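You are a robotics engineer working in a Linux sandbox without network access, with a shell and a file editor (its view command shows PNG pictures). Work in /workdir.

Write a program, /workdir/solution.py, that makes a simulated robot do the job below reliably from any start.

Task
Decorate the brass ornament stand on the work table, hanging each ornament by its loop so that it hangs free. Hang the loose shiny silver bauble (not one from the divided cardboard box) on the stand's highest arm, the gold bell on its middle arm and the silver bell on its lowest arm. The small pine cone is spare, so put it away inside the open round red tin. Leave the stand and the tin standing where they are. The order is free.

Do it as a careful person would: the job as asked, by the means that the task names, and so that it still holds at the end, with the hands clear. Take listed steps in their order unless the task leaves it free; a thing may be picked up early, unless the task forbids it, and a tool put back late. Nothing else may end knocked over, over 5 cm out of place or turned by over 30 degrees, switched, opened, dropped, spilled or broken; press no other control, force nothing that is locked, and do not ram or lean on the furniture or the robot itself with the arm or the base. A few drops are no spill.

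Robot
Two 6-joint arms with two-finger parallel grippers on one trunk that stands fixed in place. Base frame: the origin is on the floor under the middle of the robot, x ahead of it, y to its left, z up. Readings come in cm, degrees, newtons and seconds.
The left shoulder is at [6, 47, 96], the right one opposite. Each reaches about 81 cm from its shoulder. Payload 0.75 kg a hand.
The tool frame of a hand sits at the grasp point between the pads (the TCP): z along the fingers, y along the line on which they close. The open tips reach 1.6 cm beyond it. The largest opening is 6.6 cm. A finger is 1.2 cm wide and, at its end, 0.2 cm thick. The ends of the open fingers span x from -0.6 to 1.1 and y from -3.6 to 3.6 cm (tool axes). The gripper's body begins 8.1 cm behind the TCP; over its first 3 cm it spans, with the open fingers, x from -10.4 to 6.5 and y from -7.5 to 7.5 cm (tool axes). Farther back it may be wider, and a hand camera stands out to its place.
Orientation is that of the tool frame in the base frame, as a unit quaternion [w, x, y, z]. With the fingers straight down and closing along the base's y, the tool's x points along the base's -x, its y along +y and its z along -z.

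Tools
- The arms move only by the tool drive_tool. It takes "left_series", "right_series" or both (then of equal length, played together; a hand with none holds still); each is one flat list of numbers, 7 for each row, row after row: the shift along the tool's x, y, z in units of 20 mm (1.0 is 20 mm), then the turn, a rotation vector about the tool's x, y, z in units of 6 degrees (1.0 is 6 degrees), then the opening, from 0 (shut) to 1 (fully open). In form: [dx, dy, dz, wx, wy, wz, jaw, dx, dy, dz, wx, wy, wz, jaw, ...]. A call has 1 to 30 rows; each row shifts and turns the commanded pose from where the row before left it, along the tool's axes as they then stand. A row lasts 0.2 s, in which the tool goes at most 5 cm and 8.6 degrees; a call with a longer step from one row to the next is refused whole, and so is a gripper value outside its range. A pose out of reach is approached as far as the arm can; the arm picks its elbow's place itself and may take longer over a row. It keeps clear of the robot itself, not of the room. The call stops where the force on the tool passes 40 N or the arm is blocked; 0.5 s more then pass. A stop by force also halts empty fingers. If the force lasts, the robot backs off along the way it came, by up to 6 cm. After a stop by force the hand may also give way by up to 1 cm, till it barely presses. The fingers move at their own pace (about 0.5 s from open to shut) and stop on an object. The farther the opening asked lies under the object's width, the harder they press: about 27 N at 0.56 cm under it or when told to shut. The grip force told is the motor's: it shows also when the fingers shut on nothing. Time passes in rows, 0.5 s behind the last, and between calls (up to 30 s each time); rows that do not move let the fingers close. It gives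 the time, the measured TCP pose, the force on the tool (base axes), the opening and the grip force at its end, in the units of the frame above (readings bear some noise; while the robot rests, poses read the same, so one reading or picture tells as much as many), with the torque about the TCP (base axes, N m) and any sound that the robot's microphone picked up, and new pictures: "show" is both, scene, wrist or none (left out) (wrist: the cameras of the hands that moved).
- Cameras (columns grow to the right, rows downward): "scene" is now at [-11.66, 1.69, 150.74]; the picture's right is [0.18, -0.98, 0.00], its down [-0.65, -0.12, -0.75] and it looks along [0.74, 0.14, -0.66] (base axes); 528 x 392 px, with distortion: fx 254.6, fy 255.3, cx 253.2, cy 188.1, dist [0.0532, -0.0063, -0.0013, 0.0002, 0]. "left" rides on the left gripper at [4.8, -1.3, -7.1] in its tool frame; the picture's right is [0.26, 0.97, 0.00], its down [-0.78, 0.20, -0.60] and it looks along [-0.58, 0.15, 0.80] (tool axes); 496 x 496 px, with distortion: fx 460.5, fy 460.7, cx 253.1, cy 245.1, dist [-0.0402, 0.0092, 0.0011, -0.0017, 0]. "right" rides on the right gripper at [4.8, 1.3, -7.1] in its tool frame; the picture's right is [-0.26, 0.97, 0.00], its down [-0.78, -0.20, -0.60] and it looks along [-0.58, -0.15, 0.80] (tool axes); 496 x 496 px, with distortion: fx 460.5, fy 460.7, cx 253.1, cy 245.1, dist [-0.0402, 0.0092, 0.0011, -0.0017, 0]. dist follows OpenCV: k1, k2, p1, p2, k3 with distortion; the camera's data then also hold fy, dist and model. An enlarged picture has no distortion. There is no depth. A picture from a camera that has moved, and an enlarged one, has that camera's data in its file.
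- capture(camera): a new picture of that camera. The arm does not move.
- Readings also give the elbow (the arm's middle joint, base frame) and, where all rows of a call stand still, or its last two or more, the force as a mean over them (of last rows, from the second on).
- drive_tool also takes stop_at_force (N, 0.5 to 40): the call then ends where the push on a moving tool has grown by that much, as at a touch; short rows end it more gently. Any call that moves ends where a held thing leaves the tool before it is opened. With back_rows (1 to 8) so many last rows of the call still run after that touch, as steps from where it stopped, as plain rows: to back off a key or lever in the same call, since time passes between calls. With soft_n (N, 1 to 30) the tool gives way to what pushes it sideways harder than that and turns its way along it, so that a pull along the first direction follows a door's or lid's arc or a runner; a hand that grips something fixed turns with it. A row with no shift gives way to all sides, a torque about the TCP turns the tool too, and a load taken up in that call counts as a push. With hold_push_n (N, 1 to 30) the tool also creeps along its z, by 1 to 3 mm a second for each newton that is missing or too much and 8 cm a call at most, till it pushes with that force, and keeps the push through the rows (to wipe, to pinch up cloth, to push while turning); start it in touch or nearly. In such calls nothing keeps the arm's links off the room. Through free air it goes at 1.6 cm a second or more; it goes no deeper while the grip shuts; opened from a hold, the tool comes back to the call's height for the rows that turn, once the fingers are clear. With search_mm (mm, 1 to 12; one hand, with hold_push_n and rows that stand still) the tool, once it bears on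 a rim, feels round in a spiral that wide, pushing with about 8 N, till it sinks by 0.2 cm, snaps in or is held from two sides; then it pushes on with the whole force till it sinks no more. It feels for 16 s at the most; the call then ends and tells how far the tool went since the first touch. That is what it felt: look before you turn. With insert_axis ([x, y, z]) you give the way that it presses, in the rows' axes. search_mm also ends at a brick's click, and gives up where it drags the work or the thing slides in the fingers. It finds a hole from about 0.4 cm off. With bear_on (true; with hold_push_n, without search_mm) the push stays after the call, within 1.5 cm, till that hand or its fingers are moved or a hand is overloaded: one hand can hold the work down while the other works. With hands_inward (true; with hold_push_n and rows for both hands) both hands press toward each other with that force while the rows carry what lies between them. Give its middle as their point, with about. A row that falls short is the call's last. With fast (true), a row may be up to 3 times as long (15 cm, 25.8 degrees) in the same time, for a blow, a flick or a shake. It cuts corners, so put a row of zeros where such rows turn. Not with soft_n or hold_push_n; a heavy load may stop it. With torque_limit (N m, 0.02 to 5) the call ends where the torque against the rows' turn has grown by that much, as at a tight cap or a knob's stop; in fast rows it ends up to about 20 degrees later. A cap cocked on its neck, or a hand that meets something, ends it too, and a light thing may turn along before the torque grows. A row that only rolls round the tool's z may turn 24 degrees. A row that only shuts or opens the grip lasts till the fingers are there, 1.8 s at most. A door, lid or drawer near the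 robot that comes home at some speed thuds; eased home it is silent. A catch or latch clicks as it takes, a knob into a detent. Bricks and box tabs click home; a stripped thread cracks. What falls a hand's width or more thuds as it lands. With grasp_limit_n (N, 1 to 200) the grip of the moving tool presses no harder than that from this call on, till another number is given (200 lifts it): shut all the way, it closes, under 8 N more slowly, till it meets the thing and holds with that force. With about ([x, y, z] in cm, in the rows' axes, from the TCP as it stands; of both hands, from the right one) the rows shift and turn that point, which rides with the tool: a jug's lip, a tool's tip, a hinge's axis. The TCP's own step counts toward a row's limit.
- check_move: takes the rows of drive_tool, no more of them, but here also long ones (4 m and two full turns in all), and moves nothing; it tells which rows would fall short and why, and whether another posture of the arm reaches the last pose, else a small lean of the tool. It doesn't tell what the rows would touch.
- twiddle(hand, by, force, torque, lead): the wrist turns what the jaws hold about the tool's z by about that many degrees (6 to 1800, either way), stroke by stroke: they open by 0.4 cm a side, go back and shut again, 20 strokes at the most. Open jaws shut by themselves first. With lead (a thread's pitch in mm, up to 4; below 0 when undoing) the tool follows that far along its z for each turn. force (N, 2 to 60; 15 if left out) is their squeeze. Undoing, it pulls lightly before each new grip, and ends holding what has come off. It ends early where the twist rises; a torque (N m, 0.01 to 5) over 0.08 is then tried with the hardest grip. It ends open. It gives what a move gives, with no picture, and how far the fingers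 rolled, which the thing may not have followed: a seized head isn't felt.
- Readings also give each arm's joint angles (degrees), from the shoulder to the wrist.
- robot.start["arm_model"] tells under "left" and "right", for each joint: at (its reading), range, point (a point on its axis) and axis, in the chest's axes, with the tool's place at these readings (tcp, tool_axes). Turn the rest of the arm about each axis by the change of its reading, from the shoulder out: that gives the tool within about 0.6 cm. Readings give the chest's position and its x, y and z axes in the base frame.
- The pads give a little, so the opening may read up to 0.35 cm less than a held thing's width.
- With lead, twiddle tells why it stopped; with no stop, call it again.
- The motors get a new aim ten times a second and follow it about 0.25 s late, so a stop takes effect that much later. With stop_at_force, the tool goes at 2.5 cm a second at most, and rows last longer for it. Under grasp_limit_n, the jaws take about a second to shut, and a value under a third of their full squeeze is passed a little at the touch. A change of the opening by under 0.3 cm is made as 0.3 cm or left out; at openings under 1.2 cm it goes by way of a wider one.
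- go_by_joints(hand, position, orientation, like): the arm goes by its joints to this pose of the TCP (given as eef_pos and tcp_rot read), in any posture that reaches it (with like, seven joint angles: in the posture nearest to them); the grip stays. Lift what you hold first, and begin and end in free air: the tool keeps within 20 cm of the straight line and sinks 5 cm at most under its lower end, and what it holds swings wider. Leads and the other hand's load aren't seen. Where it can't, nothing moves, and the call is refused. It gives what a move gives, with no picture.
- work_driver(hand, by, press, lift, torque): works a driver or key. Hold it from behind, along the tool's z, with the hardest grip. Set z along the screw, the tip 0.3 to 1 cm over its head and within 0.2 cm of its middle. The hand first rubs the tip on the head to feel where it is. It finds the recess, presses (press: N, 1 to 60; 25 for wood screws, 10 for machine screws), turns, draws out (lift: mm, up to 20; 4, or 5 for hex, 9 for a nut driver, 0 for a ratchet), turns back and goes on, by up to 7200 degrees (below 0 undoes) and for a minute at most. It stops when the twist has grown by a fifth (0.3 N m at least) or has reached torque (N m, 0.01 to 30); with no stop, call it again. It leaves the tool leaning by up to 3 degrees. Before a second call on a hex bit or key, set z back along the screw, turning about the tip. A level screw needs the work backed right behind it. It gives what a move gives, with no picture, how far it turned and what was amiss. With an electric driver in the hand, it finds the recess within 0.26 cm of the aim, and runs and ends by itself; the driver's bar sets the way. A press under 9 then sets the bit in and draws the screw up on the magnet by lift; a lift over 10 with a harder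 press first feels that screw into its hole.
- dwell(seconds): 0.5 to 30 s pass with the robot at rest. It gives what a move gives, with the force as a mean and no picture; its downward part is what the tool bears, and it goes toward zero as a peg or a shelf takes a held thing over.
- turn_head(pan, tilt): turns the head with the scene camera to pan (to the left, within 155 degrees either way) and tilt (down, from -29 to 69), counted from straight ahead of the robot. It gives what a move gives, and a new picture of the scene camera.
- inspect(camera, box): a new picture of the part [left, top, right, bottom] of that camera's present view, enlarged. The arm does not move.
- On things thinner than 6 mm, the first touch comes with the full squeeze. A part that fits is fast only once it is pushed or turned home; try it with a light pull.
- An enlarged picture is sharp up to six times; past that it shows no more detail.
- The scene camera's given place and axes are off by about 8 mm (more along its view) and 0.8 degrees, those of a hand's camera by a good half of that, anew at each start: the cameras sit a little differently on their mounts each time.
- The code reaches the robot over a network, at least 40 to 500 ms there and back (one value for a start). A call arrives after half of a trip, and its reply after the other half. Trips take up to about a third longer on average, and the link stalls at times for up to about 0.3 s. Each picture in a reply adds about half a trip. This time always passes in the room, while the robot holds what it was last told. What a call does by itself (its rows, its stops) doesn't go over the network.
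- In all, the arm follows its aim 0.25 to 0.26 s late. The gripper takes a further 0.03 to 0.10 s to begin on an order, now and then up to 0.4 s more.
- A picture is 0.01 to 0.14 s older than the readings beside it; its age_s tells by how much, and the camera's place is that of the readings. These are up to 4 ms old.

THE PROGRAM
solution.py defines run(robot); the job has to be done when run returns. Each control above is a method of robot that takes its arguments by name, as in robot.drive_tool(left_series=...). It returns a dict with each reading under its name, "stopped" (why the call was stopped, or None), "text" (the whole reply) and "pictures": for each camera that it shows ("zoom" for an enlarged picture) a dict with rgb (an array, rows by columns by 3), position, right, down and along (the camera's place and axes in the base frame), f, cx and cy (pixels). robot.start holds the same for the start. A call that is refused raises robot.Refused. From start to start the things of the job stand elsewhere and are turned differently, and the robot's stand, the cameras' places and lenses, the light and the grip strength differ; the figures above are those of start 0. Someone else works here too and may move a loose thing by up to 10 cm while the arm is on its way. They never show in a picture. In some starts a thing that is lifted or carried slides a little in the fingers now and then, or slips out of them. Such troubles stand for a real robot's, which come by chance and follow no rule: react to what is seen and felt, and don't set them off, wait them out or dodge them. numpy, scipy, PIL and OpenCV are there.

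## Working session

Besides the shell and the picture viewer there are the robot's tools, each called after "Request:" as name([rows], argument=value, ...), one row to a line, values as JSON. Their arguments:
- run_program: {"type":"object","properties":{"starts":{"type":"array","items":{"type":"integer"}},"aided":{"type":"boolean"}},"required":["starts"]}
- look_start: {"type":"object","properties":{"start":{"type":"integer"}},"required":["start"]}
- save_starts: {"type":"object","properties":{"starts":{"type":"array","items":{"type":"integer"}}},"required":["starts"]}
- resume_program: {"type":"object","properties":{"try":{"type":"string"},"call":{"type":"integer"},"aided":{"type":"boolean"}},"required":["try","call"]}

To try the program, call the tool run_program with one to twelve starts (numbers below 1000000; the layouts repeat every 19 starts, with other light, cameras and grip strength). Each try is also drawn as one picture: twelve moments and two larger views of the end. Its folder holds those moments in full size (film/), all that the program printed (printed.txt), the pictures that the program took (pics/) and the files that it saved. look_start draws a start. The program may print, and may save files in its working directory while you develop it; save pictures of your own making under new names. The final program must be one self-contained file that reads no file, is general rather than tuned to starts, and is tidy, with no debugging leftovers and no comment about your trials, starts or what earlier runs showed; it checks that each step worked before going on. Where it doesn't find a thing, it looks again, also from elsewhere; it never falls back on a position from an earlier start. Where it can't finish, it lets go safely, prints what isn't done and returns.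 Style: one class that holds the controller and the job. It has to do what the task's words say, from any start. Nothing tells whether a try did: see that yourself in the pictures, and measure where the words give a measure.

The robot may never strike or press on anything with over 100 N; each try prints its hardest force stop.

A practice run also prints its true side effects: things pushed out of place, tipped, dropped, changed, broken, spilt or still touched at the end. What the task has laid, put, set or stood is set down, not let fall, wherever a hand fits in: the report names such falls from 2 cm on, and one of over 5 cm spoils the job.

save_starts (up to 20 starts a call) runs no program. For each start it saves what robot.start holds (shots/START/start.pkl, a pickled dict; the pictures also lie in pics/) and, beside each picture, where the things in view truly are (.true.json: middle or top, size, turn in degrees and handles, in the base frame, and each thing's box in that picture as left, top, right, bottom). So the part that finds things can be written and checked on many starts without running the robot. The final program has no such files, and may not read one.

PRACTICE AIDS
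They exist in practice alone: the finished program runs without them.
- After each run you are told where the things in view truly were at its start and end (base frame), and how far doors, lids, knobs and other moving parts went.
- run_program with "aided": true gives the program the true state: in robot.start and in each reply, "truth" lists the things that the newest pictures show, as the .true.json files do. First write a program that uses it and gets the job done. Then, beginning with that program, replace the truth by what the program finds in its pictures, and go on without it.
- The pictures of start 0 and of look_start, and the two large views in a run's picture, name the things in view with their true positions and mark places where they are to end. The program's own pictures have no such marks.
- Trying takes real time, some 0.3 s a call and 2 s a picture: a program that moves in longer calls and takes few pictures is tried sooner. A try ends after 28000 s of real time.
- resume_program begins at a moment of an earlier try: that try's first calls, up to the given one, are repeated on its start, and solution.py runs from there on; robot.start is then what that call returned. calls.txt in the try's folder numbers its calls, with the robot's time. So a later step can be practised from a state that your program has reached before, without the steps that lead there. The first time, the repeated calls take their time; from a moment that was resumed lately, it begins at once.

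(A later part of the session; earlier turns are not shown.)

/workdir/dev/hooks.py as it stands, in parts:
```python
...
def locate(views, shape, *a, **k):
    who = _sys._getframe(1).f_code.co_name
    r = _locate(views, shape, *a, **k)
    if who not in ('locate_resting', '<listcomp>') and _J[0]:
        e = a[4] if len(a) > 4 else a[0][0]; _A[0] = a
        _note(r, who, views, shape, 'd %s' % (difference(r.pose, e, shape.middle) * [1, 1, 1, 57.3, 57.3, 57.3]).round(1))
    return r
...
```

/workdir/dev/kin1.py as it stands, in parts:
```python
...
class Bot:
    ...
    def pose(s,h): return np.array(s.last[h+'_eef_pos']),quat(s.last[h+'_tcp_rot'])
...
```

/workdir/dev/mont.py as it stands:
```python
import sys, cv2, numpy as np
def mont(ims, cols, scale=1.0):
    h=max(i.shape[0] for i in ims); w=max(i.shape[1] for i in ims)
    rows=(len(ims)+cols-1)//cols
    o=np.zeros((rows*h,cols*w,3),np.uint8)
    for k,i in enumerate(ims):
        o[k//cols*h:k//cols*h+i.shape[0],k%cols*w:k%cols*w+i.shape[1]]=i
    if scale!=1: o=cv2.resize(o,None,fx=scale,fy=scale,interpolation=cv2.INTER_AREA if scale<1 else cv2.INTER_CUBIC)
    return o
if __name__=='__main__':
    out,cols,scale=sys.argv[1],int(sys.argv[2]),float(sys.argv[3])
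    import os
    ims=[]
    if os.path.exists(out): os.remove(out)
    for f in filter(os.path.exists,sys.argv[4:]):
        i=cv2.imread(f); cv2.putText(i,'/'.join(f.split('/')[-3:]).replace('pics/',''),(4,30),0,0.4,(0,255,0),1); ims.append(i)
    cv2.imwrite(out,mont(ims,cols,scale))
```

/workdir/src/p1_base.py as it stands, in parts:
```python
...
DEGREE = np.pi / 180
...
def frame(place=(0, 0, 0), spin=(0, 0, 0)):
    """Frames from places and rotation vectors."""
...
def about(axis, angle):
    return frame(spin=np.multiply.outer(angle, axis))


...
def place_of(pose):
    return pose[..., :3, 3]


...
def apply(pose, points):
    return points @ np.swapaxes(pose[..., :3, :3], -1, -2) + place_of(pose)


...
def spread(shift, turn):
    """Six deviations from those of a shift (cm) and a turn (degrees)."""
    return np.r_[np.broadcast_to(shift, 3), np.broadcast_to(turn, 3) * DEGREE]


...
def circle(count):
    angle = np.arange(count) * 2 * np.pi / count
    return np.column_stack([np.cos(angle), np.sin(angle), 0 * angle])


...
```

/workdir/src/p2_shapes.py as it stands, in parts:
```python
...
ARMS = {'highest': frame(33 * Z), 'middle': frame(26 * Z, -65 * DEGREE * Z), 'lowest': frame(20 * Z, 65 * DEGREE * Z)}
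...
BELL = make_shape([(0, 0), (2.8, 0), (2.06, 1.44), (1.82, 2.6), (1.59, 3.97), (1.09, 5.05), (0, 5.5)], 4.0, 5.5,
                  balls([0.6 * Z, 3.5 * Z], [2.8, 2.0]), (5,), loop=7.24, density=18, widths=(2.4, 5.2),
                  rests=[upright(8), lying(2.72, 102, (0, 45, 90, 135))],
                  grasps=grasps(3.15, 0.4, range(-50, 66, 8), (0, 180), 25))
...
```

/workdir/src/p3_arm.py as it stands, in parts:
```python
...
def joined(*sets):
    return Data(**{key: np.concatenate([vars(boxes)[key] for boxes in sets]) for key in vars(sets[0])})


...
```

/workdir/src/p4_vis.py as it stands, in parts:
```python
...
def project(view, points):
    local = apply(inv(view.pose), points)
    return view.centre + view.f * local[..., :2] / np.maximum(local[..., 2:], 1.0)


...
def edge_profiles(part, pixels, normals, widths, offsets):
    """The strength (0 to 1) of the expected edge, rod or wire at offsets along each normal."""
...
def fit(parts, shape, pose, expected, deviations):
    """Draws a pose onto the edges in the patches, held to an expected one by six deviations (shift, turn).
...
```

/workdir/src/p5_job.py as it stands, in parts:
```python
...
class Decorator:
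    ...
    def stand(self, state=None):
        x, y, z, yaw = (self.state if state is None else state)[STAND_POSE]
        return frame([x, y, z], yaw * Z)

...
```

```bash
cd /workdir; for s in 0 8 4; do echo "== $s"; grep -E "measure_grip|grip |watch|handle|!!|TRUTH|end real" runs/009_start$s/log.txt | sed -E 's/  +/ /g; s/\.([] ])/\1/g; s/locate //; s/share //; s/wire /w/; s/seen /s/' | grep -v "^.*TRUTH" | cut -c1-150 | head -70; done
```

```text
== 0
 83.6 c26 handle gold bell
 92.8 c27 watch right [-13.01 -19.78 29.56]
 121.0 c41 32 measure_grip BELL 0.56 w0.47 s0.59 n 2 d [ 0.2 -0.2 0.2 0.2 -0.4 -1.1]
 121.0 c41 grip True change [-0.33 0.03 0.06 0.44 0.01 1.15] loop in arm [13.44 -0.17 0.35]
 125.6 c44 34 measure_grip BELL 0.46 w0.52 s0.53 n 2 d [ 0.1 0.3 -0.3 2.4 -0.6 -1.3]
 125.6 c44 grip True change [ 0.27 0.1 0.11 -0.36 1.84 2.09] loop in arm [ 7.54 -0.03 0.21]
 146.6 c53 handle silver bauble
 156.2 c54 watch right [-28.68 1.6 44.5 ]
 198.0 c71 46 measure_grip BAUBLE 0.41 w0.41 s0.84 n 2 d [ -0.3 0.4 -0.2 -4.9 -9.7 -29.5]
 198.0 c71 47 measure_grip BAUBLE 0.43 w0.36 s0.84 n 2 d [ -0 0.6 0.2 0.3 8.5 -41.5]
 198.0 c71 grip False change [ 0 0 0 0 -0 0] loop in arm [13.4 0.24 -0.31]
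 203.7 c72 watch right [-43.07 12.27 31 ]
 205.1 c75 49 measure_grip BAUBLE 0.47 w0.26 s0.85 n 2 d [ -0 0.1 -0.1 2.7 -7.1 -23.1]
 205.1 c75 50 measure_grip BAUBLE 0.50 w0.29 s0.85 n 2 d [ 0.2 0.1 -0.1 1.2 8.5 -35.3]
 205.1 c75 grip False change [ 0 0 0 0 -0 0] loop in arm [13.42 0.14 0.26]
 210.2 c76 watch right [-41.35 -7.33 31 ]
 211.6 c79 52 measure_grip BAUBLE 0.46 w0.43 s0.85 n 2 d [ 0.1 0.1 -0.1 0.7 -3.7 -25.1]
 211.6 c79 53 measure_grip BAUBLE 0.44 w0.35 s0.85 n 2 d [ 0 0.2 -0 -4.9 -7.9 -10.9]
 211.6 c79 grip False change [ 0 0 0 0 -0 0] loop in arm [13.47 0.1 0.49]
 222.5 c81 watch right [ -0.17 -25.37 36.56]
 223.9 c84 55 measure_grip BAUBLE 0.45 w0.28 s0.88 n 2 d [ -0 -0 -0 0.3 5.3 -22.7]
 223.9 c84 56 measure_grip BAUBLE 0.48 w0.35 s0.88 n 2 d [ 0.2 -0.1 -0 -4.6 23.5 -52.2]
 223.9 c84 grip False change [ 0 0 0 0 -0 0] loop in arm [13.48 -0.06 0.16]
 223.9 c84 !! hang the loop cannot be seen
 223.9 c84 !! handle the loop cannot be seen
 268.8 c97 handle silver bell
 277.1 c98 watch right [-16.76 -28.09 18 ]
 308.8 c115 67 measure_grip BELL 0.59 w0.76 s0.76 n 2 d [ 0.1 -0.1 0 -0.1 -1.1 -1 ]
 308.8 c115 grip True change [-0.07 0.02 0.09 0.6 -0.54 1.21] loop in arm [13.53 0.08 0.62]
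 315.9 c119 69 measure_grip BELL 0.56 w0.79 s0.71 n 2 d [ 0 0 -0 0.9 0.8 0.1]
 315.9 c119 grip True change [ 0.03 0.05 0.04 -0.03 1.14 -0.35] loop in arm [7.24 0 0.31]
 339.8 c129 handle pine cone
 391.0 c154 handle silver bauble
 401.7 c155 watch right [-28.67 1.61 44.5 ]
 413.4 c159 !! pick_up the silver bauble is not where it was
 413.4 c159 !! handle the silver bauble is not where it was
 425.7 c165 handle silver bauble
 433.2 c166 watch right [-28.67 1.61 44.5 ]
 473.4 c183 98 measure_grip BAUBLE 0.56 w0.57 s0.83 n 2 d [ -0.6 1.5 -1.4 -12.4 -10.8 -1.9]
 473.4 c183 grip True change [ -0.54 0.35 -3.1 -7.82 -14.54 1.36] loop in arm [16.17 -0.64 -1 ]
 476.2 c186 100 measure_grip BAUBLE 0.62 w0.70 s0.66 n 2 d [ 0.1 0.1 -0.1 -1.1 1.2 -1.3]
 476.2 c186 grip True change [ 0.18 0.12 -0.1 0.09 -0.44 -2.03] loop in arm [13.41 -0.2 0.07]
 482.7 c189 102 measure_grip BAUBLE 0.69 w0.69 s0.79 n 1 d [ 0.4 0.2 -0.4 -0.6 3.2 1.7]
 482.7 c189 grip True change [ 0.78 0.26 -0.04 -1.49 2.84 -1.76] loop in arm [ 6.91 -0.62 -0.2 ]
 508.0 c203 end real 953 cpu 91
== 8
 87.2 c26 handle gold bell
 97.6 c27 watch right [-13.02 -19.77 29.56]
 132.9 c42 32 measure_grip BELL 0.56 w0.76 s0.80 n 2 d [ 0.1 -0.4 0.5 -0.3 -0.1 1.8]
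 132.9 c42 grip True change [-0.6 -0.09 0.18 -1.65 -0.28 -0.75] loop in arm [13.06 -0.12 0.36]
 139.7 c46 34 measure_grip BELL 0.45 w0.48 s0.80 n 2 d [-0.2 -0 0 -0.9 0.5 -1.8]
 139.7 c46 35 measure_grip BELL 0.49 w0.35 s0.78 n 2 d [-0.1 0.1 0.1 1.2 -1.3 -4.3]
 139.7 c46 grip False change [ 0 0 0 -0 -0 -0] loop in arm [7.23 0.01 0.54]
 146.2 c49 37 measure_grip BELL 0.58 w0.71 s0.82 n 2 d [ 0.2 0.1 0.1 2.4 -3.3 -2.3]
 146.2 c49 grip True change [-0.09 0.03 -0.01 0.48 1.07 4.53] loop in arm [13.41 -0.02 0.29]
 154.2 c53 39 measure_grip BELL 0.53 w0.59 s0.76 n 2 d [ 0 0 -0.2 -2.1 -1.7 -0.6]
 154.2 c53 grip True change [ 0.26 -0 -0.04 -0.06 -2.58 0.9 ] loop in arm [7.48 0.11 0.13]
 176.0 c62 handle silver bauble
 186.6 c63 watch right [-29.49 -3.01 40.23]
 229.6 c79 51 measure_grip BAUBLE 0.50 w0.41 s0.86 n 2 d [ 0 -0 0.2 -6.4 3.8 -2.2]
 229.6 c79 52 measure_grip BAUBLE 0.48 w0.37 s0.87 n 2 d [ -0.2 -0.1 0.4 -7.2 -1.9 -24.9]
 229.6 c79 grip False change [ 0 0 0 -0 -0 -0] loop in arm [13.32 -0.08 0.17]
 235.2 c80 watch right [-43.63 5.68 31 ]
 238.2 c84 54 measure_grip BAUBLE 0.46 w0.28 s0.85 n 2 d [ 0.1 -0.1 0.1 -5.2 -8.5 -1.2]
 238.2 c84 55 measure_grip BAUBLE 0.44 w0.32 s0.86 n 2 d [ 0.1 -0.3 0.2 -3.7 15.2 -44.3]
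 238.2 c84 grip False change [ 0 0 0 -0 -0 -0] loop in arm [13.41 -0.22 0.17]
 251.0 c86 watch right [ -0.07 -25.83 31 ]
 252.5 c89 57 measure_grip BAUBLE 0.38 w0.27 s0.88 n 2 d [ 0.1 -0.1 0.2 -4.6 -9.8 8 ]
 252.5 c89 58 measure_grip BAUBLE 0.42 w0.25 s0.88 n 2 d [ 0.5 -0.3 -0.1 -18.7 54.6 -33.9]
 252.5 c89 grip False change [ 0 0 0 -0 -0 -0] loop in arm [13.56 0.33 0.32]
 257.3 c90 watch right [ -5.63 -30.03 44 ]
 258.8 c93 60 measure_grip BAUBLE 0.39 w0.29 s0.87 n 2 d [ -0 -0.1 0.2 -4.6 -11.6 -1.9]
 258.8 c93 61 measure_grip BAUBLE 0.39 w0.19 s0.87 n 2 d [ 0.2 -0.4 0.1 -10.1 34.7 -45.4]
 258.8 c93 grip False change [ 0 0 0 -0 -0 -0] loop in arm [13.37 -0.04 0.35]
 258.8 c93 !! hang the loop cannot be seen
 258.8 c93 !! handle the loop cannot be seen
 307.8 c107 handle silver bell
 317.4 c108 watch right [ -7.53 -34.7 18 ]
 346.5 c121 72 measure_grip BELL 0.70 w0.83 s0.82 n 1 d [ 0 0.5 0.1 -0.1 -0.4 -6.7]
 346.5 c121 grip True change [ 0.03 0.5 -0.18 5.36 -0.41 4.1 ] loop in arm [13.42 -0.57 0.46]
 352.8 c124 74 measure_grip BELL 0.62 w0.67 s0.77 n 1 d [ 0.2 0.1 0.1 0.4 -0.8 -0 ]
 352.8 c124 grip True change [-0.11 0.14 0 -0.36 -0.64 0.5 ] loop in arm [ 7.24 -0.1 0.33]
 374.6 c133 handle pine cone
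 482.5 c172 handle silver bauble
 490.3 c174 watch right [-35.27 0.44 41.94]
 536.1 c192 114 measure_grip BAUBLE 0.70 w0.68 s0.64 n 2 d [ -0.3 0 -0.2 -12.5 0.6 -10.6]
 536.1 c192 grip True change [ -0.61 0.42 -0.4 0.01 -1.89 -16.28] loop in arm [14.08 -0.73 -0.07]
 542.5 c197 116 measure_grip BAUBLE 0.68 w0.64 s0.62 n 2 d [ 0.5 0.1 -0.1 -4.6 11.7 0.1]
 542.5 c197 grip True change [ 0.33 1.4 0.49 -10.69 3.88 -5.35] loop in arm [12.91 -1.32 0.09]
 545.6 c200 118 measure_grip BAUBLE 0.71 w0.71 s0.57 n 2 d [-0.1 -0 -0 0.1 0.6 0.4]
 545.6 c200 grip True change [ 0.01 0 -0.06 -0.66 0.2 0.18] loop in arm [13.55 -0.05 0.21]
 550.9 c202 120 measure_grip BAUBLE 0.77 w0.81 s0.66 n 1 d [-0.2 -0 0.1 0.2 -1.3 0.1]
 550.9 c202 grip True change [-0.12 -0.22 -0.09 0.96 -0.68 0.56] loop in arm [7.42 0.22 0.51]
 582.3 c214 handle pine cone
 582.3 c214 !! plan no grasp leads to its place
 582.3 c214 !! handle no grasp leads to its place
 621.3 c228 handle pine cone
 621.3 c228 !! plan no grasp leads to its place
 621.3 c228 !! handle no grasp leads to its place
 621.3 c232 end real 1172 cpu 120
== 4
 91.9 c27 handle gold bell
 102.2 c28 watch right [ -8.17 -22.57 24 ]
 134.5 c43 32 measure_grip BELL 0.43 w0.45 s0.69 n 2 d [ 0.1 -0.3 0.1 1.2 -1.8 -7.1]
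 134.5 c43 33 measure_grip BELL 0.45 w0.44 s0.70 n 2 d [ 0.1 -0.2 0.2 -1.9 0.8 -49.1]
 134.5 c43 grip False change [ 0 0 0 -0 0 0] loop in arm [13.73 0.07 0.47]
 142.9 c44 watch right [ -2.89 -24.92 43 ]
 146.1 c48 35 measure_grip BELL 0.49 w0.45 s0.68 n 2 d [-0.1 -0.3 0.3 0.5 -0.1 -9.6]
 146.1 c48 36 measure_grip BELL 0.50 w0.69 s0.66 n 2 d [-0.1 -0.3 0.2 1.8 0.4 -0.2]
 146.1 c48 grip True change [-0.29 -0.29 0.09 -0.18 1.76 0.59] loop in arm [13 -0.01 0.75]
 156.6 c53 38 measure_grip BELL 0.54 w0.57 s0.65 n 2 d [ 0 -0.1 0.1 -0.1 -0.5 0.4]
 156.6 c53 grip True change [-0.08 -0.04 -0.01 -0.56 -0.36 0.11] loop in arm [ 7.61 -0.15 0.17]
 180.9 c63 handle silver bauble
 191.9 c64 watch right [-30.58 1.31 40.23]
 243.5 c83 50 measure_grip BAUBLE 0.50 w0.40 s0.82 n 2 d [ -0.2 -0 0 -8.1 -7.1 -30.6]
 243.5 c83 51 measure_grip BAUBLE 0.48 w0.24 s0.63 n 2 d [ 0.7 -0.4 -0.4 8.2 51.1 -6.5]
 243.5 c83 grip False change [ 0 0 0 -0 -0 -0] loop in arm [13.52 0.02 0.05]
 248.8 c84 watch right [-43.02 12.32 31 ]
 253.9 c89 53 measure_grip BAUBLE 0.41 w0.22 s0.88 n 2 d [ -0 -0.3 -0.2 2.7 8.7 -19.8]
 253.9 c89 54 measure_grip BAUBLE 0.57 w0.30 s0.85 n 2 d [ 0.3 -0.4 -0.3 34.2 33.9 52.2]
 253.9 c89 grip False change [ 0 0 0 -0 -0 -0] loop in arm [13.26 -0.03 0.32]
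 266.2 c91 watch right [ -0.04 -25.8 31 ]
 267.8 c94 56 measure_grip BAUBLE 0.43 w0.21 s0.89 n 2 d [ 0.2 -0.4 -0.1 10.8 24.1 16 ]
 267.8 c94 57 measure_grip BAUBLE 0.49 w0.24 s0.89 n 2 d [ 0.3 -0.5 -0.3 -8.4 53.6 -44.9]
 267.8 c94 grip False change [ 0 0 0 -0 -0 -0] loop in arm [13.59 -0.21 0.58]
 273.0 c95 watch right [ 0.61 -29.45 44 ]
 274.6 c98 59 measure_grip BAUBLE 0.41 w0.29 s0.90 n 2 d [ -0.2 -0.3 -0.2 -0.8 5.5 -17 ]
 274.6 c98 60 measure_grip BAUBLE 0.42 w0.26 s0.90 n 2 d [ 0 -0.4 -0.2 -1.3 27.9 -51.8]
 274.6 c98 grip False change [ 0 0 0 -0 -0 -0] loop in arm [13.31 -0.15 0.21]
 274.6 c98 !! hang the loop cannot be seen
 274.6 c98 !! handle the loop cannot be seen
 324.4 c113 handle silver bell
 333.4 c114 watch left [-26.26 29.75 24.6 ]
 374.3 c132 71 measure_grip BELL 0.56 w0.54 s0.61 n 2 d [-0 0.3 -0.1 -5.6 -0.9 -3.1]
 374.3 c132 grip True change [-0.31 0.31 0.45 4.42 4.69 0.05] loop in arm [13.39 -0.33 0.19]
 382.8 c136 73 measure_grip BELL 0.56 w0.54 s0.59 n 2 d [-0 -0 0 0.1 -0.6 3.2]
 382.8 c136 grip True change [ 0.04 0.06 -0.05 -1.7 -0.57 -2.72] loop in arm [ 7.71 -0.3 0.43]
 404.4 c145 handle pine cone
 463.8 c170 handle silver bauble
 476.1 c171 watch right [-30.58 1.31 40.23]
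 516.0 c186 96 measure_grip BAUBLE 0.60 w0.60 s0.73 n 2 d [ -0 -0 -0.2 -4.8 -1.5 -13.3]
 516.0 c186 grip True change [ -0.22 -0.02 -0.27 1.13 -11.14 -8.72] loop in arm [13.52 -0.21 -0.12]
 524.2 c189 98 measure_grip BAUBLE 0.62 w0.68 s0.85 n 1 d [ 0.2 0.1 0.1 0.7 -0.1 2.8]
 524.2 c189 grip True change [ 0.22 0.16 0.07 -0.53 2.01 1.97] loop in arm [ 7.13 -0.31 0.53]
 552.1 c203 end real 1047 cpu 92
```

```bash
cd /workdir; R=runs/009_start0; python3 dev/mont.py v/a.jpg 4 1.0 $R/o046_0* $R/o046_1* $R/o049_0* $R/o049_1* $R/o052_0* $R/o055_0* $R/o098_0* $R/o098_1* runs/009_start8/o051_0* runs/009_start8/o051_1* runs/009_start4/o050_0* runs/009_start4/o050_1*; ls $R | head -5; ls $R/pics | wc -l
```

```text
calls.txt
film
film.png
log.txt
o001_0_search.jpg
186
```

View /workdir/v/a.jpg

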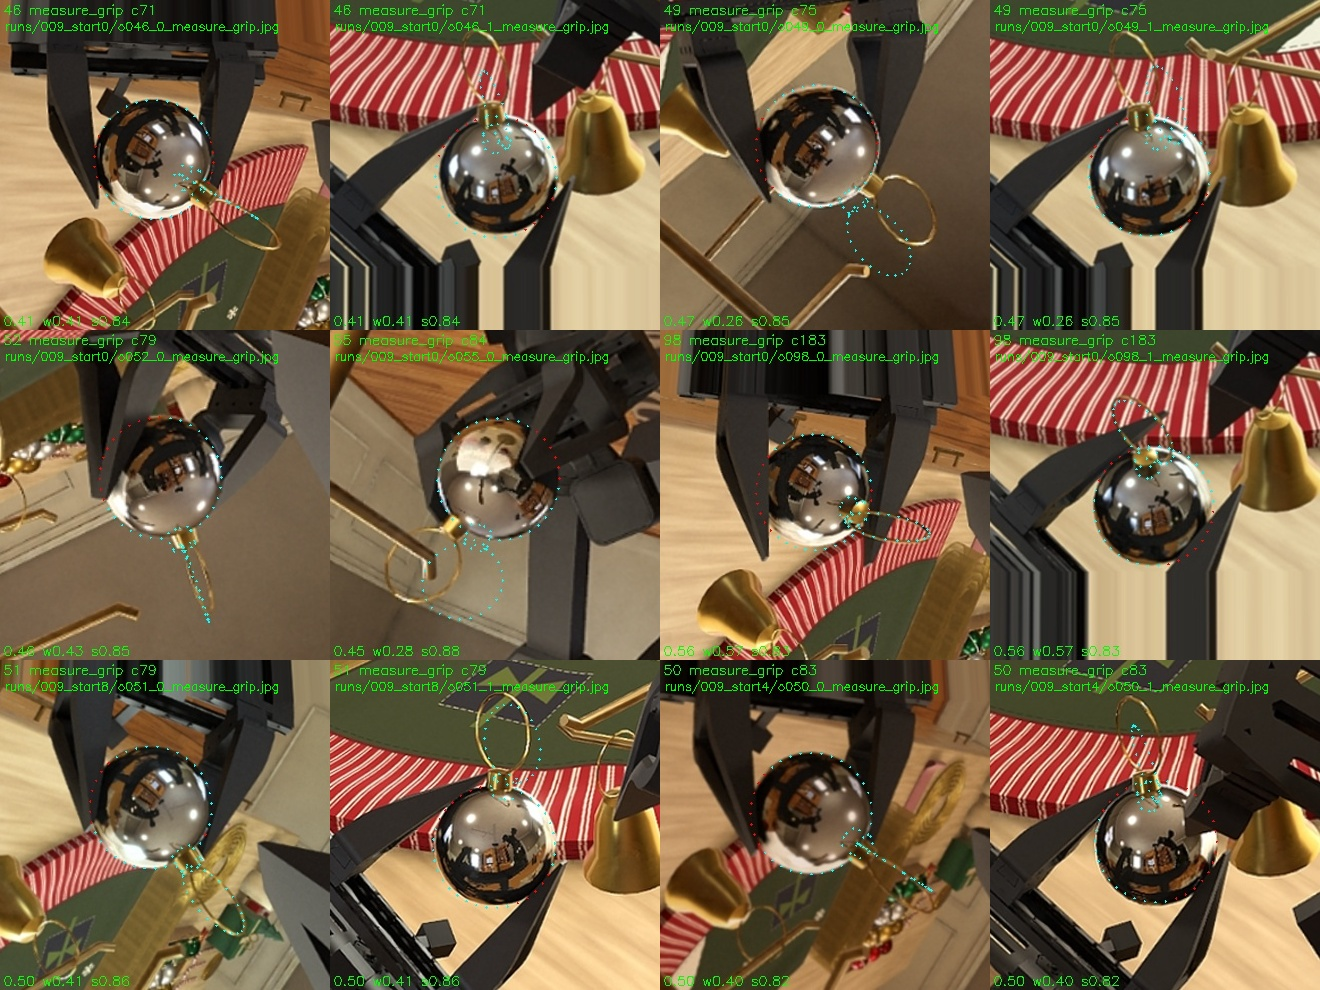

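```bash
cd /workdir; cat > dev/g1.py <<'EOF'
exec(open('/workdir/dev/lib.py').read())
import types
def load(run, who):
    out=[]
    for r in pickle.load(open(f'/workdir/runs/{run}/rec.pkl','rb')):
        if r['kind']=='locate' and r['who']==who:
            for v in r['views']:
                if v.rgb.ndim<3: v.rgb=cv2.imdecode(v.rgb,1)
            r['shape']=globals()[r['shape'][0]]; r['run']=run; out.append(r)
    return out
if __name__=='__main__':
    cases=[]
    for s in (0,8,4,1):
        for r in load(f'009_start{s}','measure_grip'):
            if r['args'][1]==2:
                cases.append(dict(run=r['run'],n=r['n'],views=r['views'],shape='BELL' if r['shape'] is BELL else 'BAUBLE',expected=r['args'][4],truth=r['truth'],stand=r['stand']))
    print(len(cases)); pickle.dump(cases,open('/workdir/dev/grip_cases.pkl','wb'))
EOF
timeout 200 python3 dev/g1.py; grep -E "measure_grip|grip |handle|!! handle" runs/009_start1/log.txt | sed -E 's/  +/ /g; s/\.([] ])/\1/g; s/locate //; s/share //; s/wire /w/; s/seen /s/' | cut -c1-120 | head -50
```

```text
44
 85.3 c27 handle gold bell
 123.7 c42 32 measure_grip BELL 0.46 w0.48 s0.74 n 2 d [ 0.1 -0.6 -0.4 2.3 -2.4 0.3]
 123.7 c42 grip True change [-0.09 -0.33 0.71 -2.25 0.8 2.27] loop in arm [12.79 -0.28 -0.32]
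 126.5 c45 34 measure_grip BELL 0.49 w0.50 s0.76 n 2 d [ 0.2 -0.1 -0.5 -1.9 2.4 -1.3]
 126.5 c45 grip True change [ 0.28 0.34 0.38 2.84 -0.43 -1.64] loop in arm [13.7 -0.35 0.2 ]
 135.8 c50 36 measure_grip BELL 0.48 w0.37 s0.75 n 2 d [ 0.1 0.2 0.3 -1 -3.3 -21.3]
 135.8 c50 37 measure_grip BELL 0.47 w0.36 s0.75 n 2 d [ 0.1 0.2 0.3 -1.1 -3.2 -22 ]
 135.8 c50 grip False change [ 0 0 0 0 -0 0] loop in arm [ 7.53 -0.19 0.24]
 141.4 c53 39 measure_grip BELL 0.45 w0.34 s0.77 n 2 d [ 0.1 0.2 0.2 -1.1 -1.5 -20.5]
 141.4 c53 40 measure_grip BELL 0.46 w0.38 s0.76 n 2 d [ 0.1 0.2 0.2 -1.6 -2.4 -25.6]
 141.4 c53 grip False change [ 0 0 0 0 -0 0] loop in arm [13.44 0.21 0.17]
 148.5 c57 42 measure_grip BELL 0.43 w0.32 s0.77 n 2 d [ 0 0.1 0.3 2.1 -2 -0.1]
 148.5 c57 43 measure_grip BELL 0.43 w0.33 s0.77 n 2 d [ 0 0.1 0.3 2.2 -2.1 0.5]
 148.5 c57 grip False change [ 0 0 0 0 -0 0] loop in arm [13.56 -0 0.35]
 157.1 c61 45 measure_grip BELL 0.48 w0.31 s0.76 n 2 d [ 0.2 0.1 0.2 1.9 -0.9 -0.6]
 157.1 c61 46 measure_grip BELL 0.48 w0.34 s0.77 n 2 d [ 0.1 0.2 0.2 -0.7 -5.9 -35.6]
 157.1 c61 grip False change [ 0 0 0 0 -0 0] loop in arm [13.37 0.04 0.32]
 164.6 c65 48 measure_grip BELL 0.55 w0.40 s0.73 n 2 d [ 0.2 0.2 0.2 0.1 -0.8 -9.6]
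 164.6 c65 49 measure_grip BELL 0.55 w0.39 s0.73 n 2 d [ 0.2 0.2 0.2 0.3 -0.5 -8.1]
 164.6 c65 grip False change [ 0 0 0 0 -0 0] loop in arm [13.35 0 0.3 ]
 164.6 c65 !! handle the loop cannot be seen
 193.1 c75 handle silver bauble
 193.1 c75 !! handle no grasp leads to its place
 193.1 c79 handle silver bell
 214.5 c82 !! handle the silver bell is not where it was
 227.7 c88 handle pine cone
 284.4 c116 handle gold bell
 323.7 c130 89 measure_grip BELL 0.45 w0.40 s0.59 n 2 d [-0.1 0 -0.4 -1 0 3.7]
 323.7 c130 90 measure_grip BELL 0.50 w0.64 s0.65 n 2 d [ -0 0 -0.5 -2.1 0.5 -59.7]
 323.7 c130 grip True change [ 0.45 0.18 0.22 48.5 -1.28 34.81] loop in arm [13.63 -0.12 0.57]
 323.7 c130 !! handle its place is out of reach with this grip
 391.7 c146 handle silver bauble
 391.7 c146 !! handle no grasp leads to its place
 391.7 c150 handle silver bell
 391.7 c150 !! handle no grasp leads to its place
 479.3 c166 handle pine cone
 479.3 c166 !! handle no grasp leads to its place
 559.5 c182 handle gold bell
 591.4 c194 !! handle the left arm stopped: stopped in row 7 (left hand): the held thing left the tool; the commanded po
 606.6 c202 handle silver bauble
 606.6 c202 !! handle no grasp leads to its place
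 606.6 c206 handle pine cone
 606.6 c206 !! handle no grasp leads to its place
 606.6 c210 handle gold bell
 606.6 c210 !! handle no grasp leads to its place
 606.6 c214 handle silver bauble
 606.6 c214 !! handle no grasp leads to its place
 606.6 c218 handle pine cone
 606.6 c218 !! handle no grasp leads to its place
 606.6 c222 handle gold bell
```

```bash
cd /workdir; R=runs/009_start1; python3 dev/mont.py v/a.jpg 4 1.0 $R/o032_0* $R/o032_1* $R/o036_0* $R/o036_1* $R/o042_0* $R/o045_0* $R/o048_0* $R/o048_1* $R/o089_0* $R/o089_1* $R/o090_0* $R/o090_1*
```

```text
(no output)
```

View /workdir/v/a.jpg

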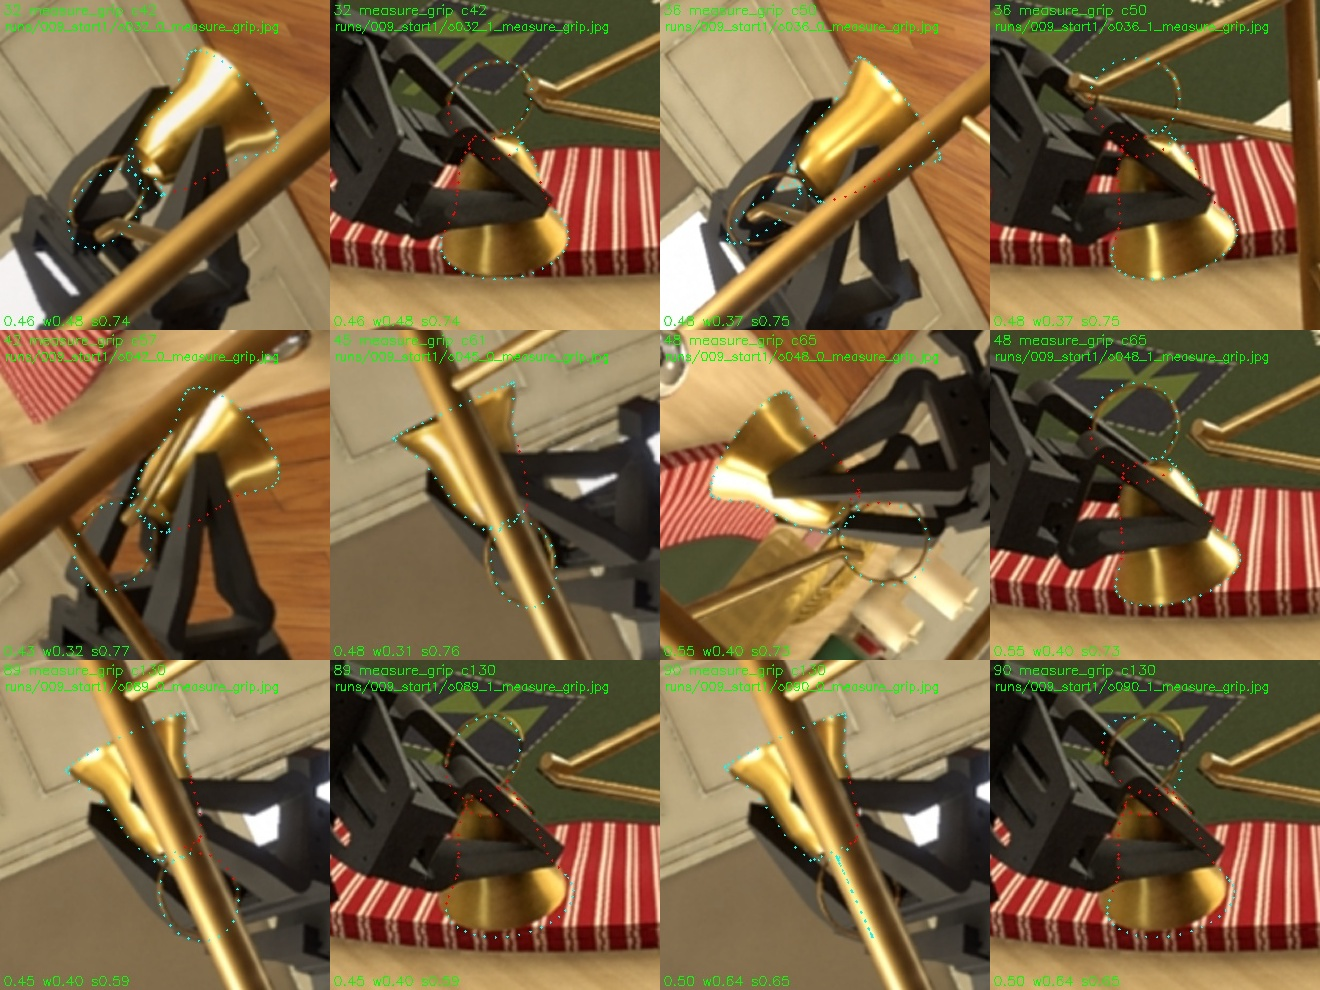

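```bash
cd /workdir; cat > dev/g2.py <<'EOF'
exec(open('/workdir/dev/lib.py').read())
cases=pickle.load(open('/workdir/dev/grip_cases.pkl','rb'))
def stand_boxes(stand):
    frames=np.array([frame(19*Z)]+[arm@frame(5.4*X) for arm in ARMS.values()])
    return Data(frames=stand@frames,halves=np.array([19*Z]+[5.4*X]*3),radii=np.array([0.5,0.15,0.15,0.15]))
def bare(shape):
    return Data(**dict(vars(shape),wires=tuple(w[:0] for w in shape.wires)))
def wire_scores(part, shape, poses):
    span = np.arange(len(part.tones)) - part.centre[0]
    across = circle(16)[:8, :2]; along = across[:, ::-1] * [1, -1]
    maps = np.array([cv2.dilate(edge_profiles(part, part.centre + np.outer(span, t), np.tile(n, (len(span), 1)), 1 + 0 * span, span), np.ones((1, 3), np.uint8)) for n, t in zip(across, along)])
    maps = np.clip(maps*2.5-0.5,0,1)
    pixels = project(part, apply(poses[:, None], shape.wires[0][None, ::2])[:,0] if False else (shape.wires[0][::2] @ np.swapaxes(poses[:, :3, :3], 1, 2) + place_of(poses)[:, None])) - part.centre
    sides = np.roll(pixels, -1, 1) - np.roll(pixels, 1, 1)
    layers = np.round(np.arctan2(sides[..., 0], -sides[..., 1]) * 8 / np.pi).astype(int) % 8
    rows, columns = (np.clip((pixels * axis[layers]).sum(-1) + part.centre[0] + 0.5, 0, len(span) - 1).astype(int) for axis in (along, across))
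    facing = np.abs(poses[:, :3, 1] @ part.pose[:3, 2])
    return (maps[layers, rows, columns] - 0.2).mean(1) * (0.4 + 0.6 * np.minimum(facing / 0.4, 1))
def measure(views, shape, expected):
    body=bare(shape)
    swing=np.arange(-40,41,10)*DEGREE
    found=locate(views, body, expected[None] if shape.ball else expected@about(X,0*swing[:1]), 2.5, shape.density, spread(1.2, 12), expected)
    singles=[fit([p], body, found.pose, found.pose, spread(0.3, 0.1)) for p in found.parts]
    return found, singles
if __name__=='__main__':
  for c in cases:
    shape=globals()[c['shape']]
    for v in c['views']: v.boxes=joined(v.boxes,stand_boxes(c['stand']))
    f,s=measure(c['views'],shape,c['expected'])
    out=''
    for x in s:
        d=place_of(x.pose)-place_of(f.pose); out+=' | %.2f s%.2f %s'%(x.share,x.seen,(d@x.parts[0].pose[:3,:3]).round(2))
    print(c['run'][-1],c['n'],c['shape'][:3],'%.2f'%f.share,out)
EOF
timeout 300 python3 dev/g2.py | sed -E 's/  +/ /g'
```

```text
0 32 BEL 0.64 | 0.58 s0.55 [ 0.03 -0.04 0.12] | 0.75 s0.34 [-0. -0.01 -0.01]
0 34 BEL 0.62 | 0.53 s0.37 [ 0. -0. -0.04] | 0.68 s0.24 [-0. -0. -0.]
0 46 BAU 0.49 | 0.51 s0.82 [-0.08 -0.08 0.05] | 0.50 s0.62 [-0.03 -0.22 0.02]
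0 49 BAU 0.58 | 0.52 s0.74 [ 0.03 0. -0.02] | 0.58 s0.78 [0.01 0.01 0.11]
0 52 BAU 0.51 | 0.50 s0.74 [ 0.1 -0.06 -0.01] | 0.62 s0.79 [0.01 0. 0.11]
0 55 BAU 0.54 | 0.57 s0.86 [-0.02 -0.02 0.16] | 0.49 s0.78 [ 0.01 -0.03 0.07]
0 67 BEL 0.49 | 0.43 s0.80 [ 0.01 -0. 0.09] | 0.63 s0.56 [ 0.06 -0.11 0.15]
0 69 BEL 0.63 | 0.68 s0.87 [ 0. -0. 0.01] | 0.50 s0.44 [ 0.01 -0.01 -0.01]
0 98 BAU 0.45 | 0.48 s0.77 [0.01 0.02 0.14] | 0.44 s0.77 [-0.01 -0.04 0.01]
0 100 BAU 0.61 | 0.57 s0.72 [-0.01 -0.14 0.32] | 0.62 s0.48 [-0.06 -0.07 0.02]
0 102 BAU 0.66 | 0.65 s0.74 [-0. 0. 0.01]
8 32 BEL 0.59 | 0.55 s0.51 [ 0.17 -0.06 0.2 ] | 0.66 s0.66 [ 0.02 -0.02 0.01]
8 34 BEL 0.63 | 0.58 s0.54 [ 0.06 -0.04 0.01] | 0.66 s0.57 [-0. -0. 0.]
8 37 BEL 0.58 | 0.54 s0.49 [ 0.11 -0.04 0.08] | 0.60 s0.70 [0.01 0. 0. ]
8 39 BEL 0.49 | 0.29 s0.56 [ 0.1 -0.01 -0.01] | 0.64 s0.57 [ 0. -0. 0.02]
8 51 BAU 0.63 | 0.60 s0.84 [-0.01 -0.05 -0. ] | 0.69 s0.79 [ 0.01 -0.01 0.02]
8 54 BAU 0.57 | 0.50 s0.77 [-0.04 0.08 -0.02] | 0.61 s0.78 [-0. 0.02 0.05]
8 57 BAU 0.49 | 0.48 s0.86 [0.13 0.02 0.03] | 0.56 s0.78 [-0. -0. 0.07]
8 60 BAU 0.48 | 0.33 s0.84 [ 0.03 0. -0.03] | 0.60 s0.77 [ 0. -0. 0.05]
8 72 BEL 0.64 | 0.64 s0.79 [-0.01 -0.01 0.05]
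8 74 BEL 0.66 | 0.66 s0.70 [-0. -0. 0.02]
8 114 BAU 0.68 | 0.63 s0.60 [ 0.01 -0.03 -0.05] | 0.73 s0.31 [ 0.01 -0.02 -0.01]
8 116 BAU 0.69 | 0.67 s0.65 [ 0. -0.01 -0.03] | 0.66 s0.38 [ 0.01 -0.01 0.01]
8 118 BAU 0.69 | 0.68 s0.59 [ 0.01 -0. 0.03] | 0.66 s0.32 [0.01 0. 0.02]
8 120 BAU 0.82 | 0.82 s0.48 [-0. 0. 0.]
4 32 BEL 0.52 | 0.51 s0.49 [-0. -0. 0.03] | 0.55 s0.46 [ 0.06 -0.1 0.01]
4 35 BEL 0.60 | 0.51 s0.61 [ 0. -0. 0.01] | 0.69 s0.47 [ 0. -0. 0.03]
4 38 BEL 0.64 | 0.47 s0.53 [-0. -0. 0.03] | 0.81 s0.34 [0. 0. 0.02]
4 50 BAU 0.54 | 0.58 s0.83 [ 0. -0. 0.01] | 0.63 s0.54 [0.08 0.2 0.05]
4 53 BAU 0.51 | 0.56 s0.80 [0.04 0.12 0.13] | 0.69 s0.84 [-0. -0. 0.11]
4 56 BAU 0.57 | 0.38 s0.85 [-0.04 0. 0.03] | 0.63 s0.82 [-0. 0.01 0.1 ]
4 59 BAU 0.53 | 0.39 s0.88 [-0.01 0. -0.01] | 0.66 s0.83 [-0. 0. 0.12]
4 71 BEL 0.59 | 0.55 s0.83 [0.02 0.01 0.08] | 0.68 s0.23 [-0. 0.01 0.01]
4 73 BEL 0.57 | 0.49 s0.80 [-0.01 -0.01 0.07] | 0.74 s0.21 [-0.01 -0. -0.01]
4 96 BAU 0.62 | 0.68 s0.79 [0. 0. 0.01] | 0.60 s0.48 [-0.01 0.09 -0.01]
4 98 BAU 0.68 | 0.68 s0.74 [ 0. -0. 0.]
1 32 BEL 0.50 | 0.56 s0.72 [ 0. -0.01 0.04] | 0.46 s0.53 [ 0.06 -0.12 0.01]
1 34 BEL 0.45 | 0.48 s0.70 [0.01 0. 0.08] | 0.44 s0.60 [-0.02 -0.03 0.02]
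1 36 BEL 0.55 | 0.49 s0.61 [ 0.01 -0.01 0.06] | 0.60 s0.59 [-0. -0. 0.02]
1 39 BEL 0.54 | 0.47 s0.67 [0.08 0.08 0.08] | 0.59 s0.61 [ 0. -0. -0.]
1 42 BEL 0.51 | 0.44 s0.53 [ 0. -0.02 0.07] | 0.54 s0.63 [-0. 0. -0.01]
1 45 BEL 0.59 | 0.57 s0.58 [ 0. -0.01 0.04] | 0.60 s0.62 [ 0. -0.01 -0.03]
1 48 BEL 0.62 | 0.60 s0.79 [ 0. 0.01 -0.01] | 0.62 s0.63 [-0. 0.01 -0. ]
1 89 BEL 0.50 | 0.57 s0.54 [ 0. -0. 0.03] | 0.39 s0.40 [ 0. -0.01 0.02]
```

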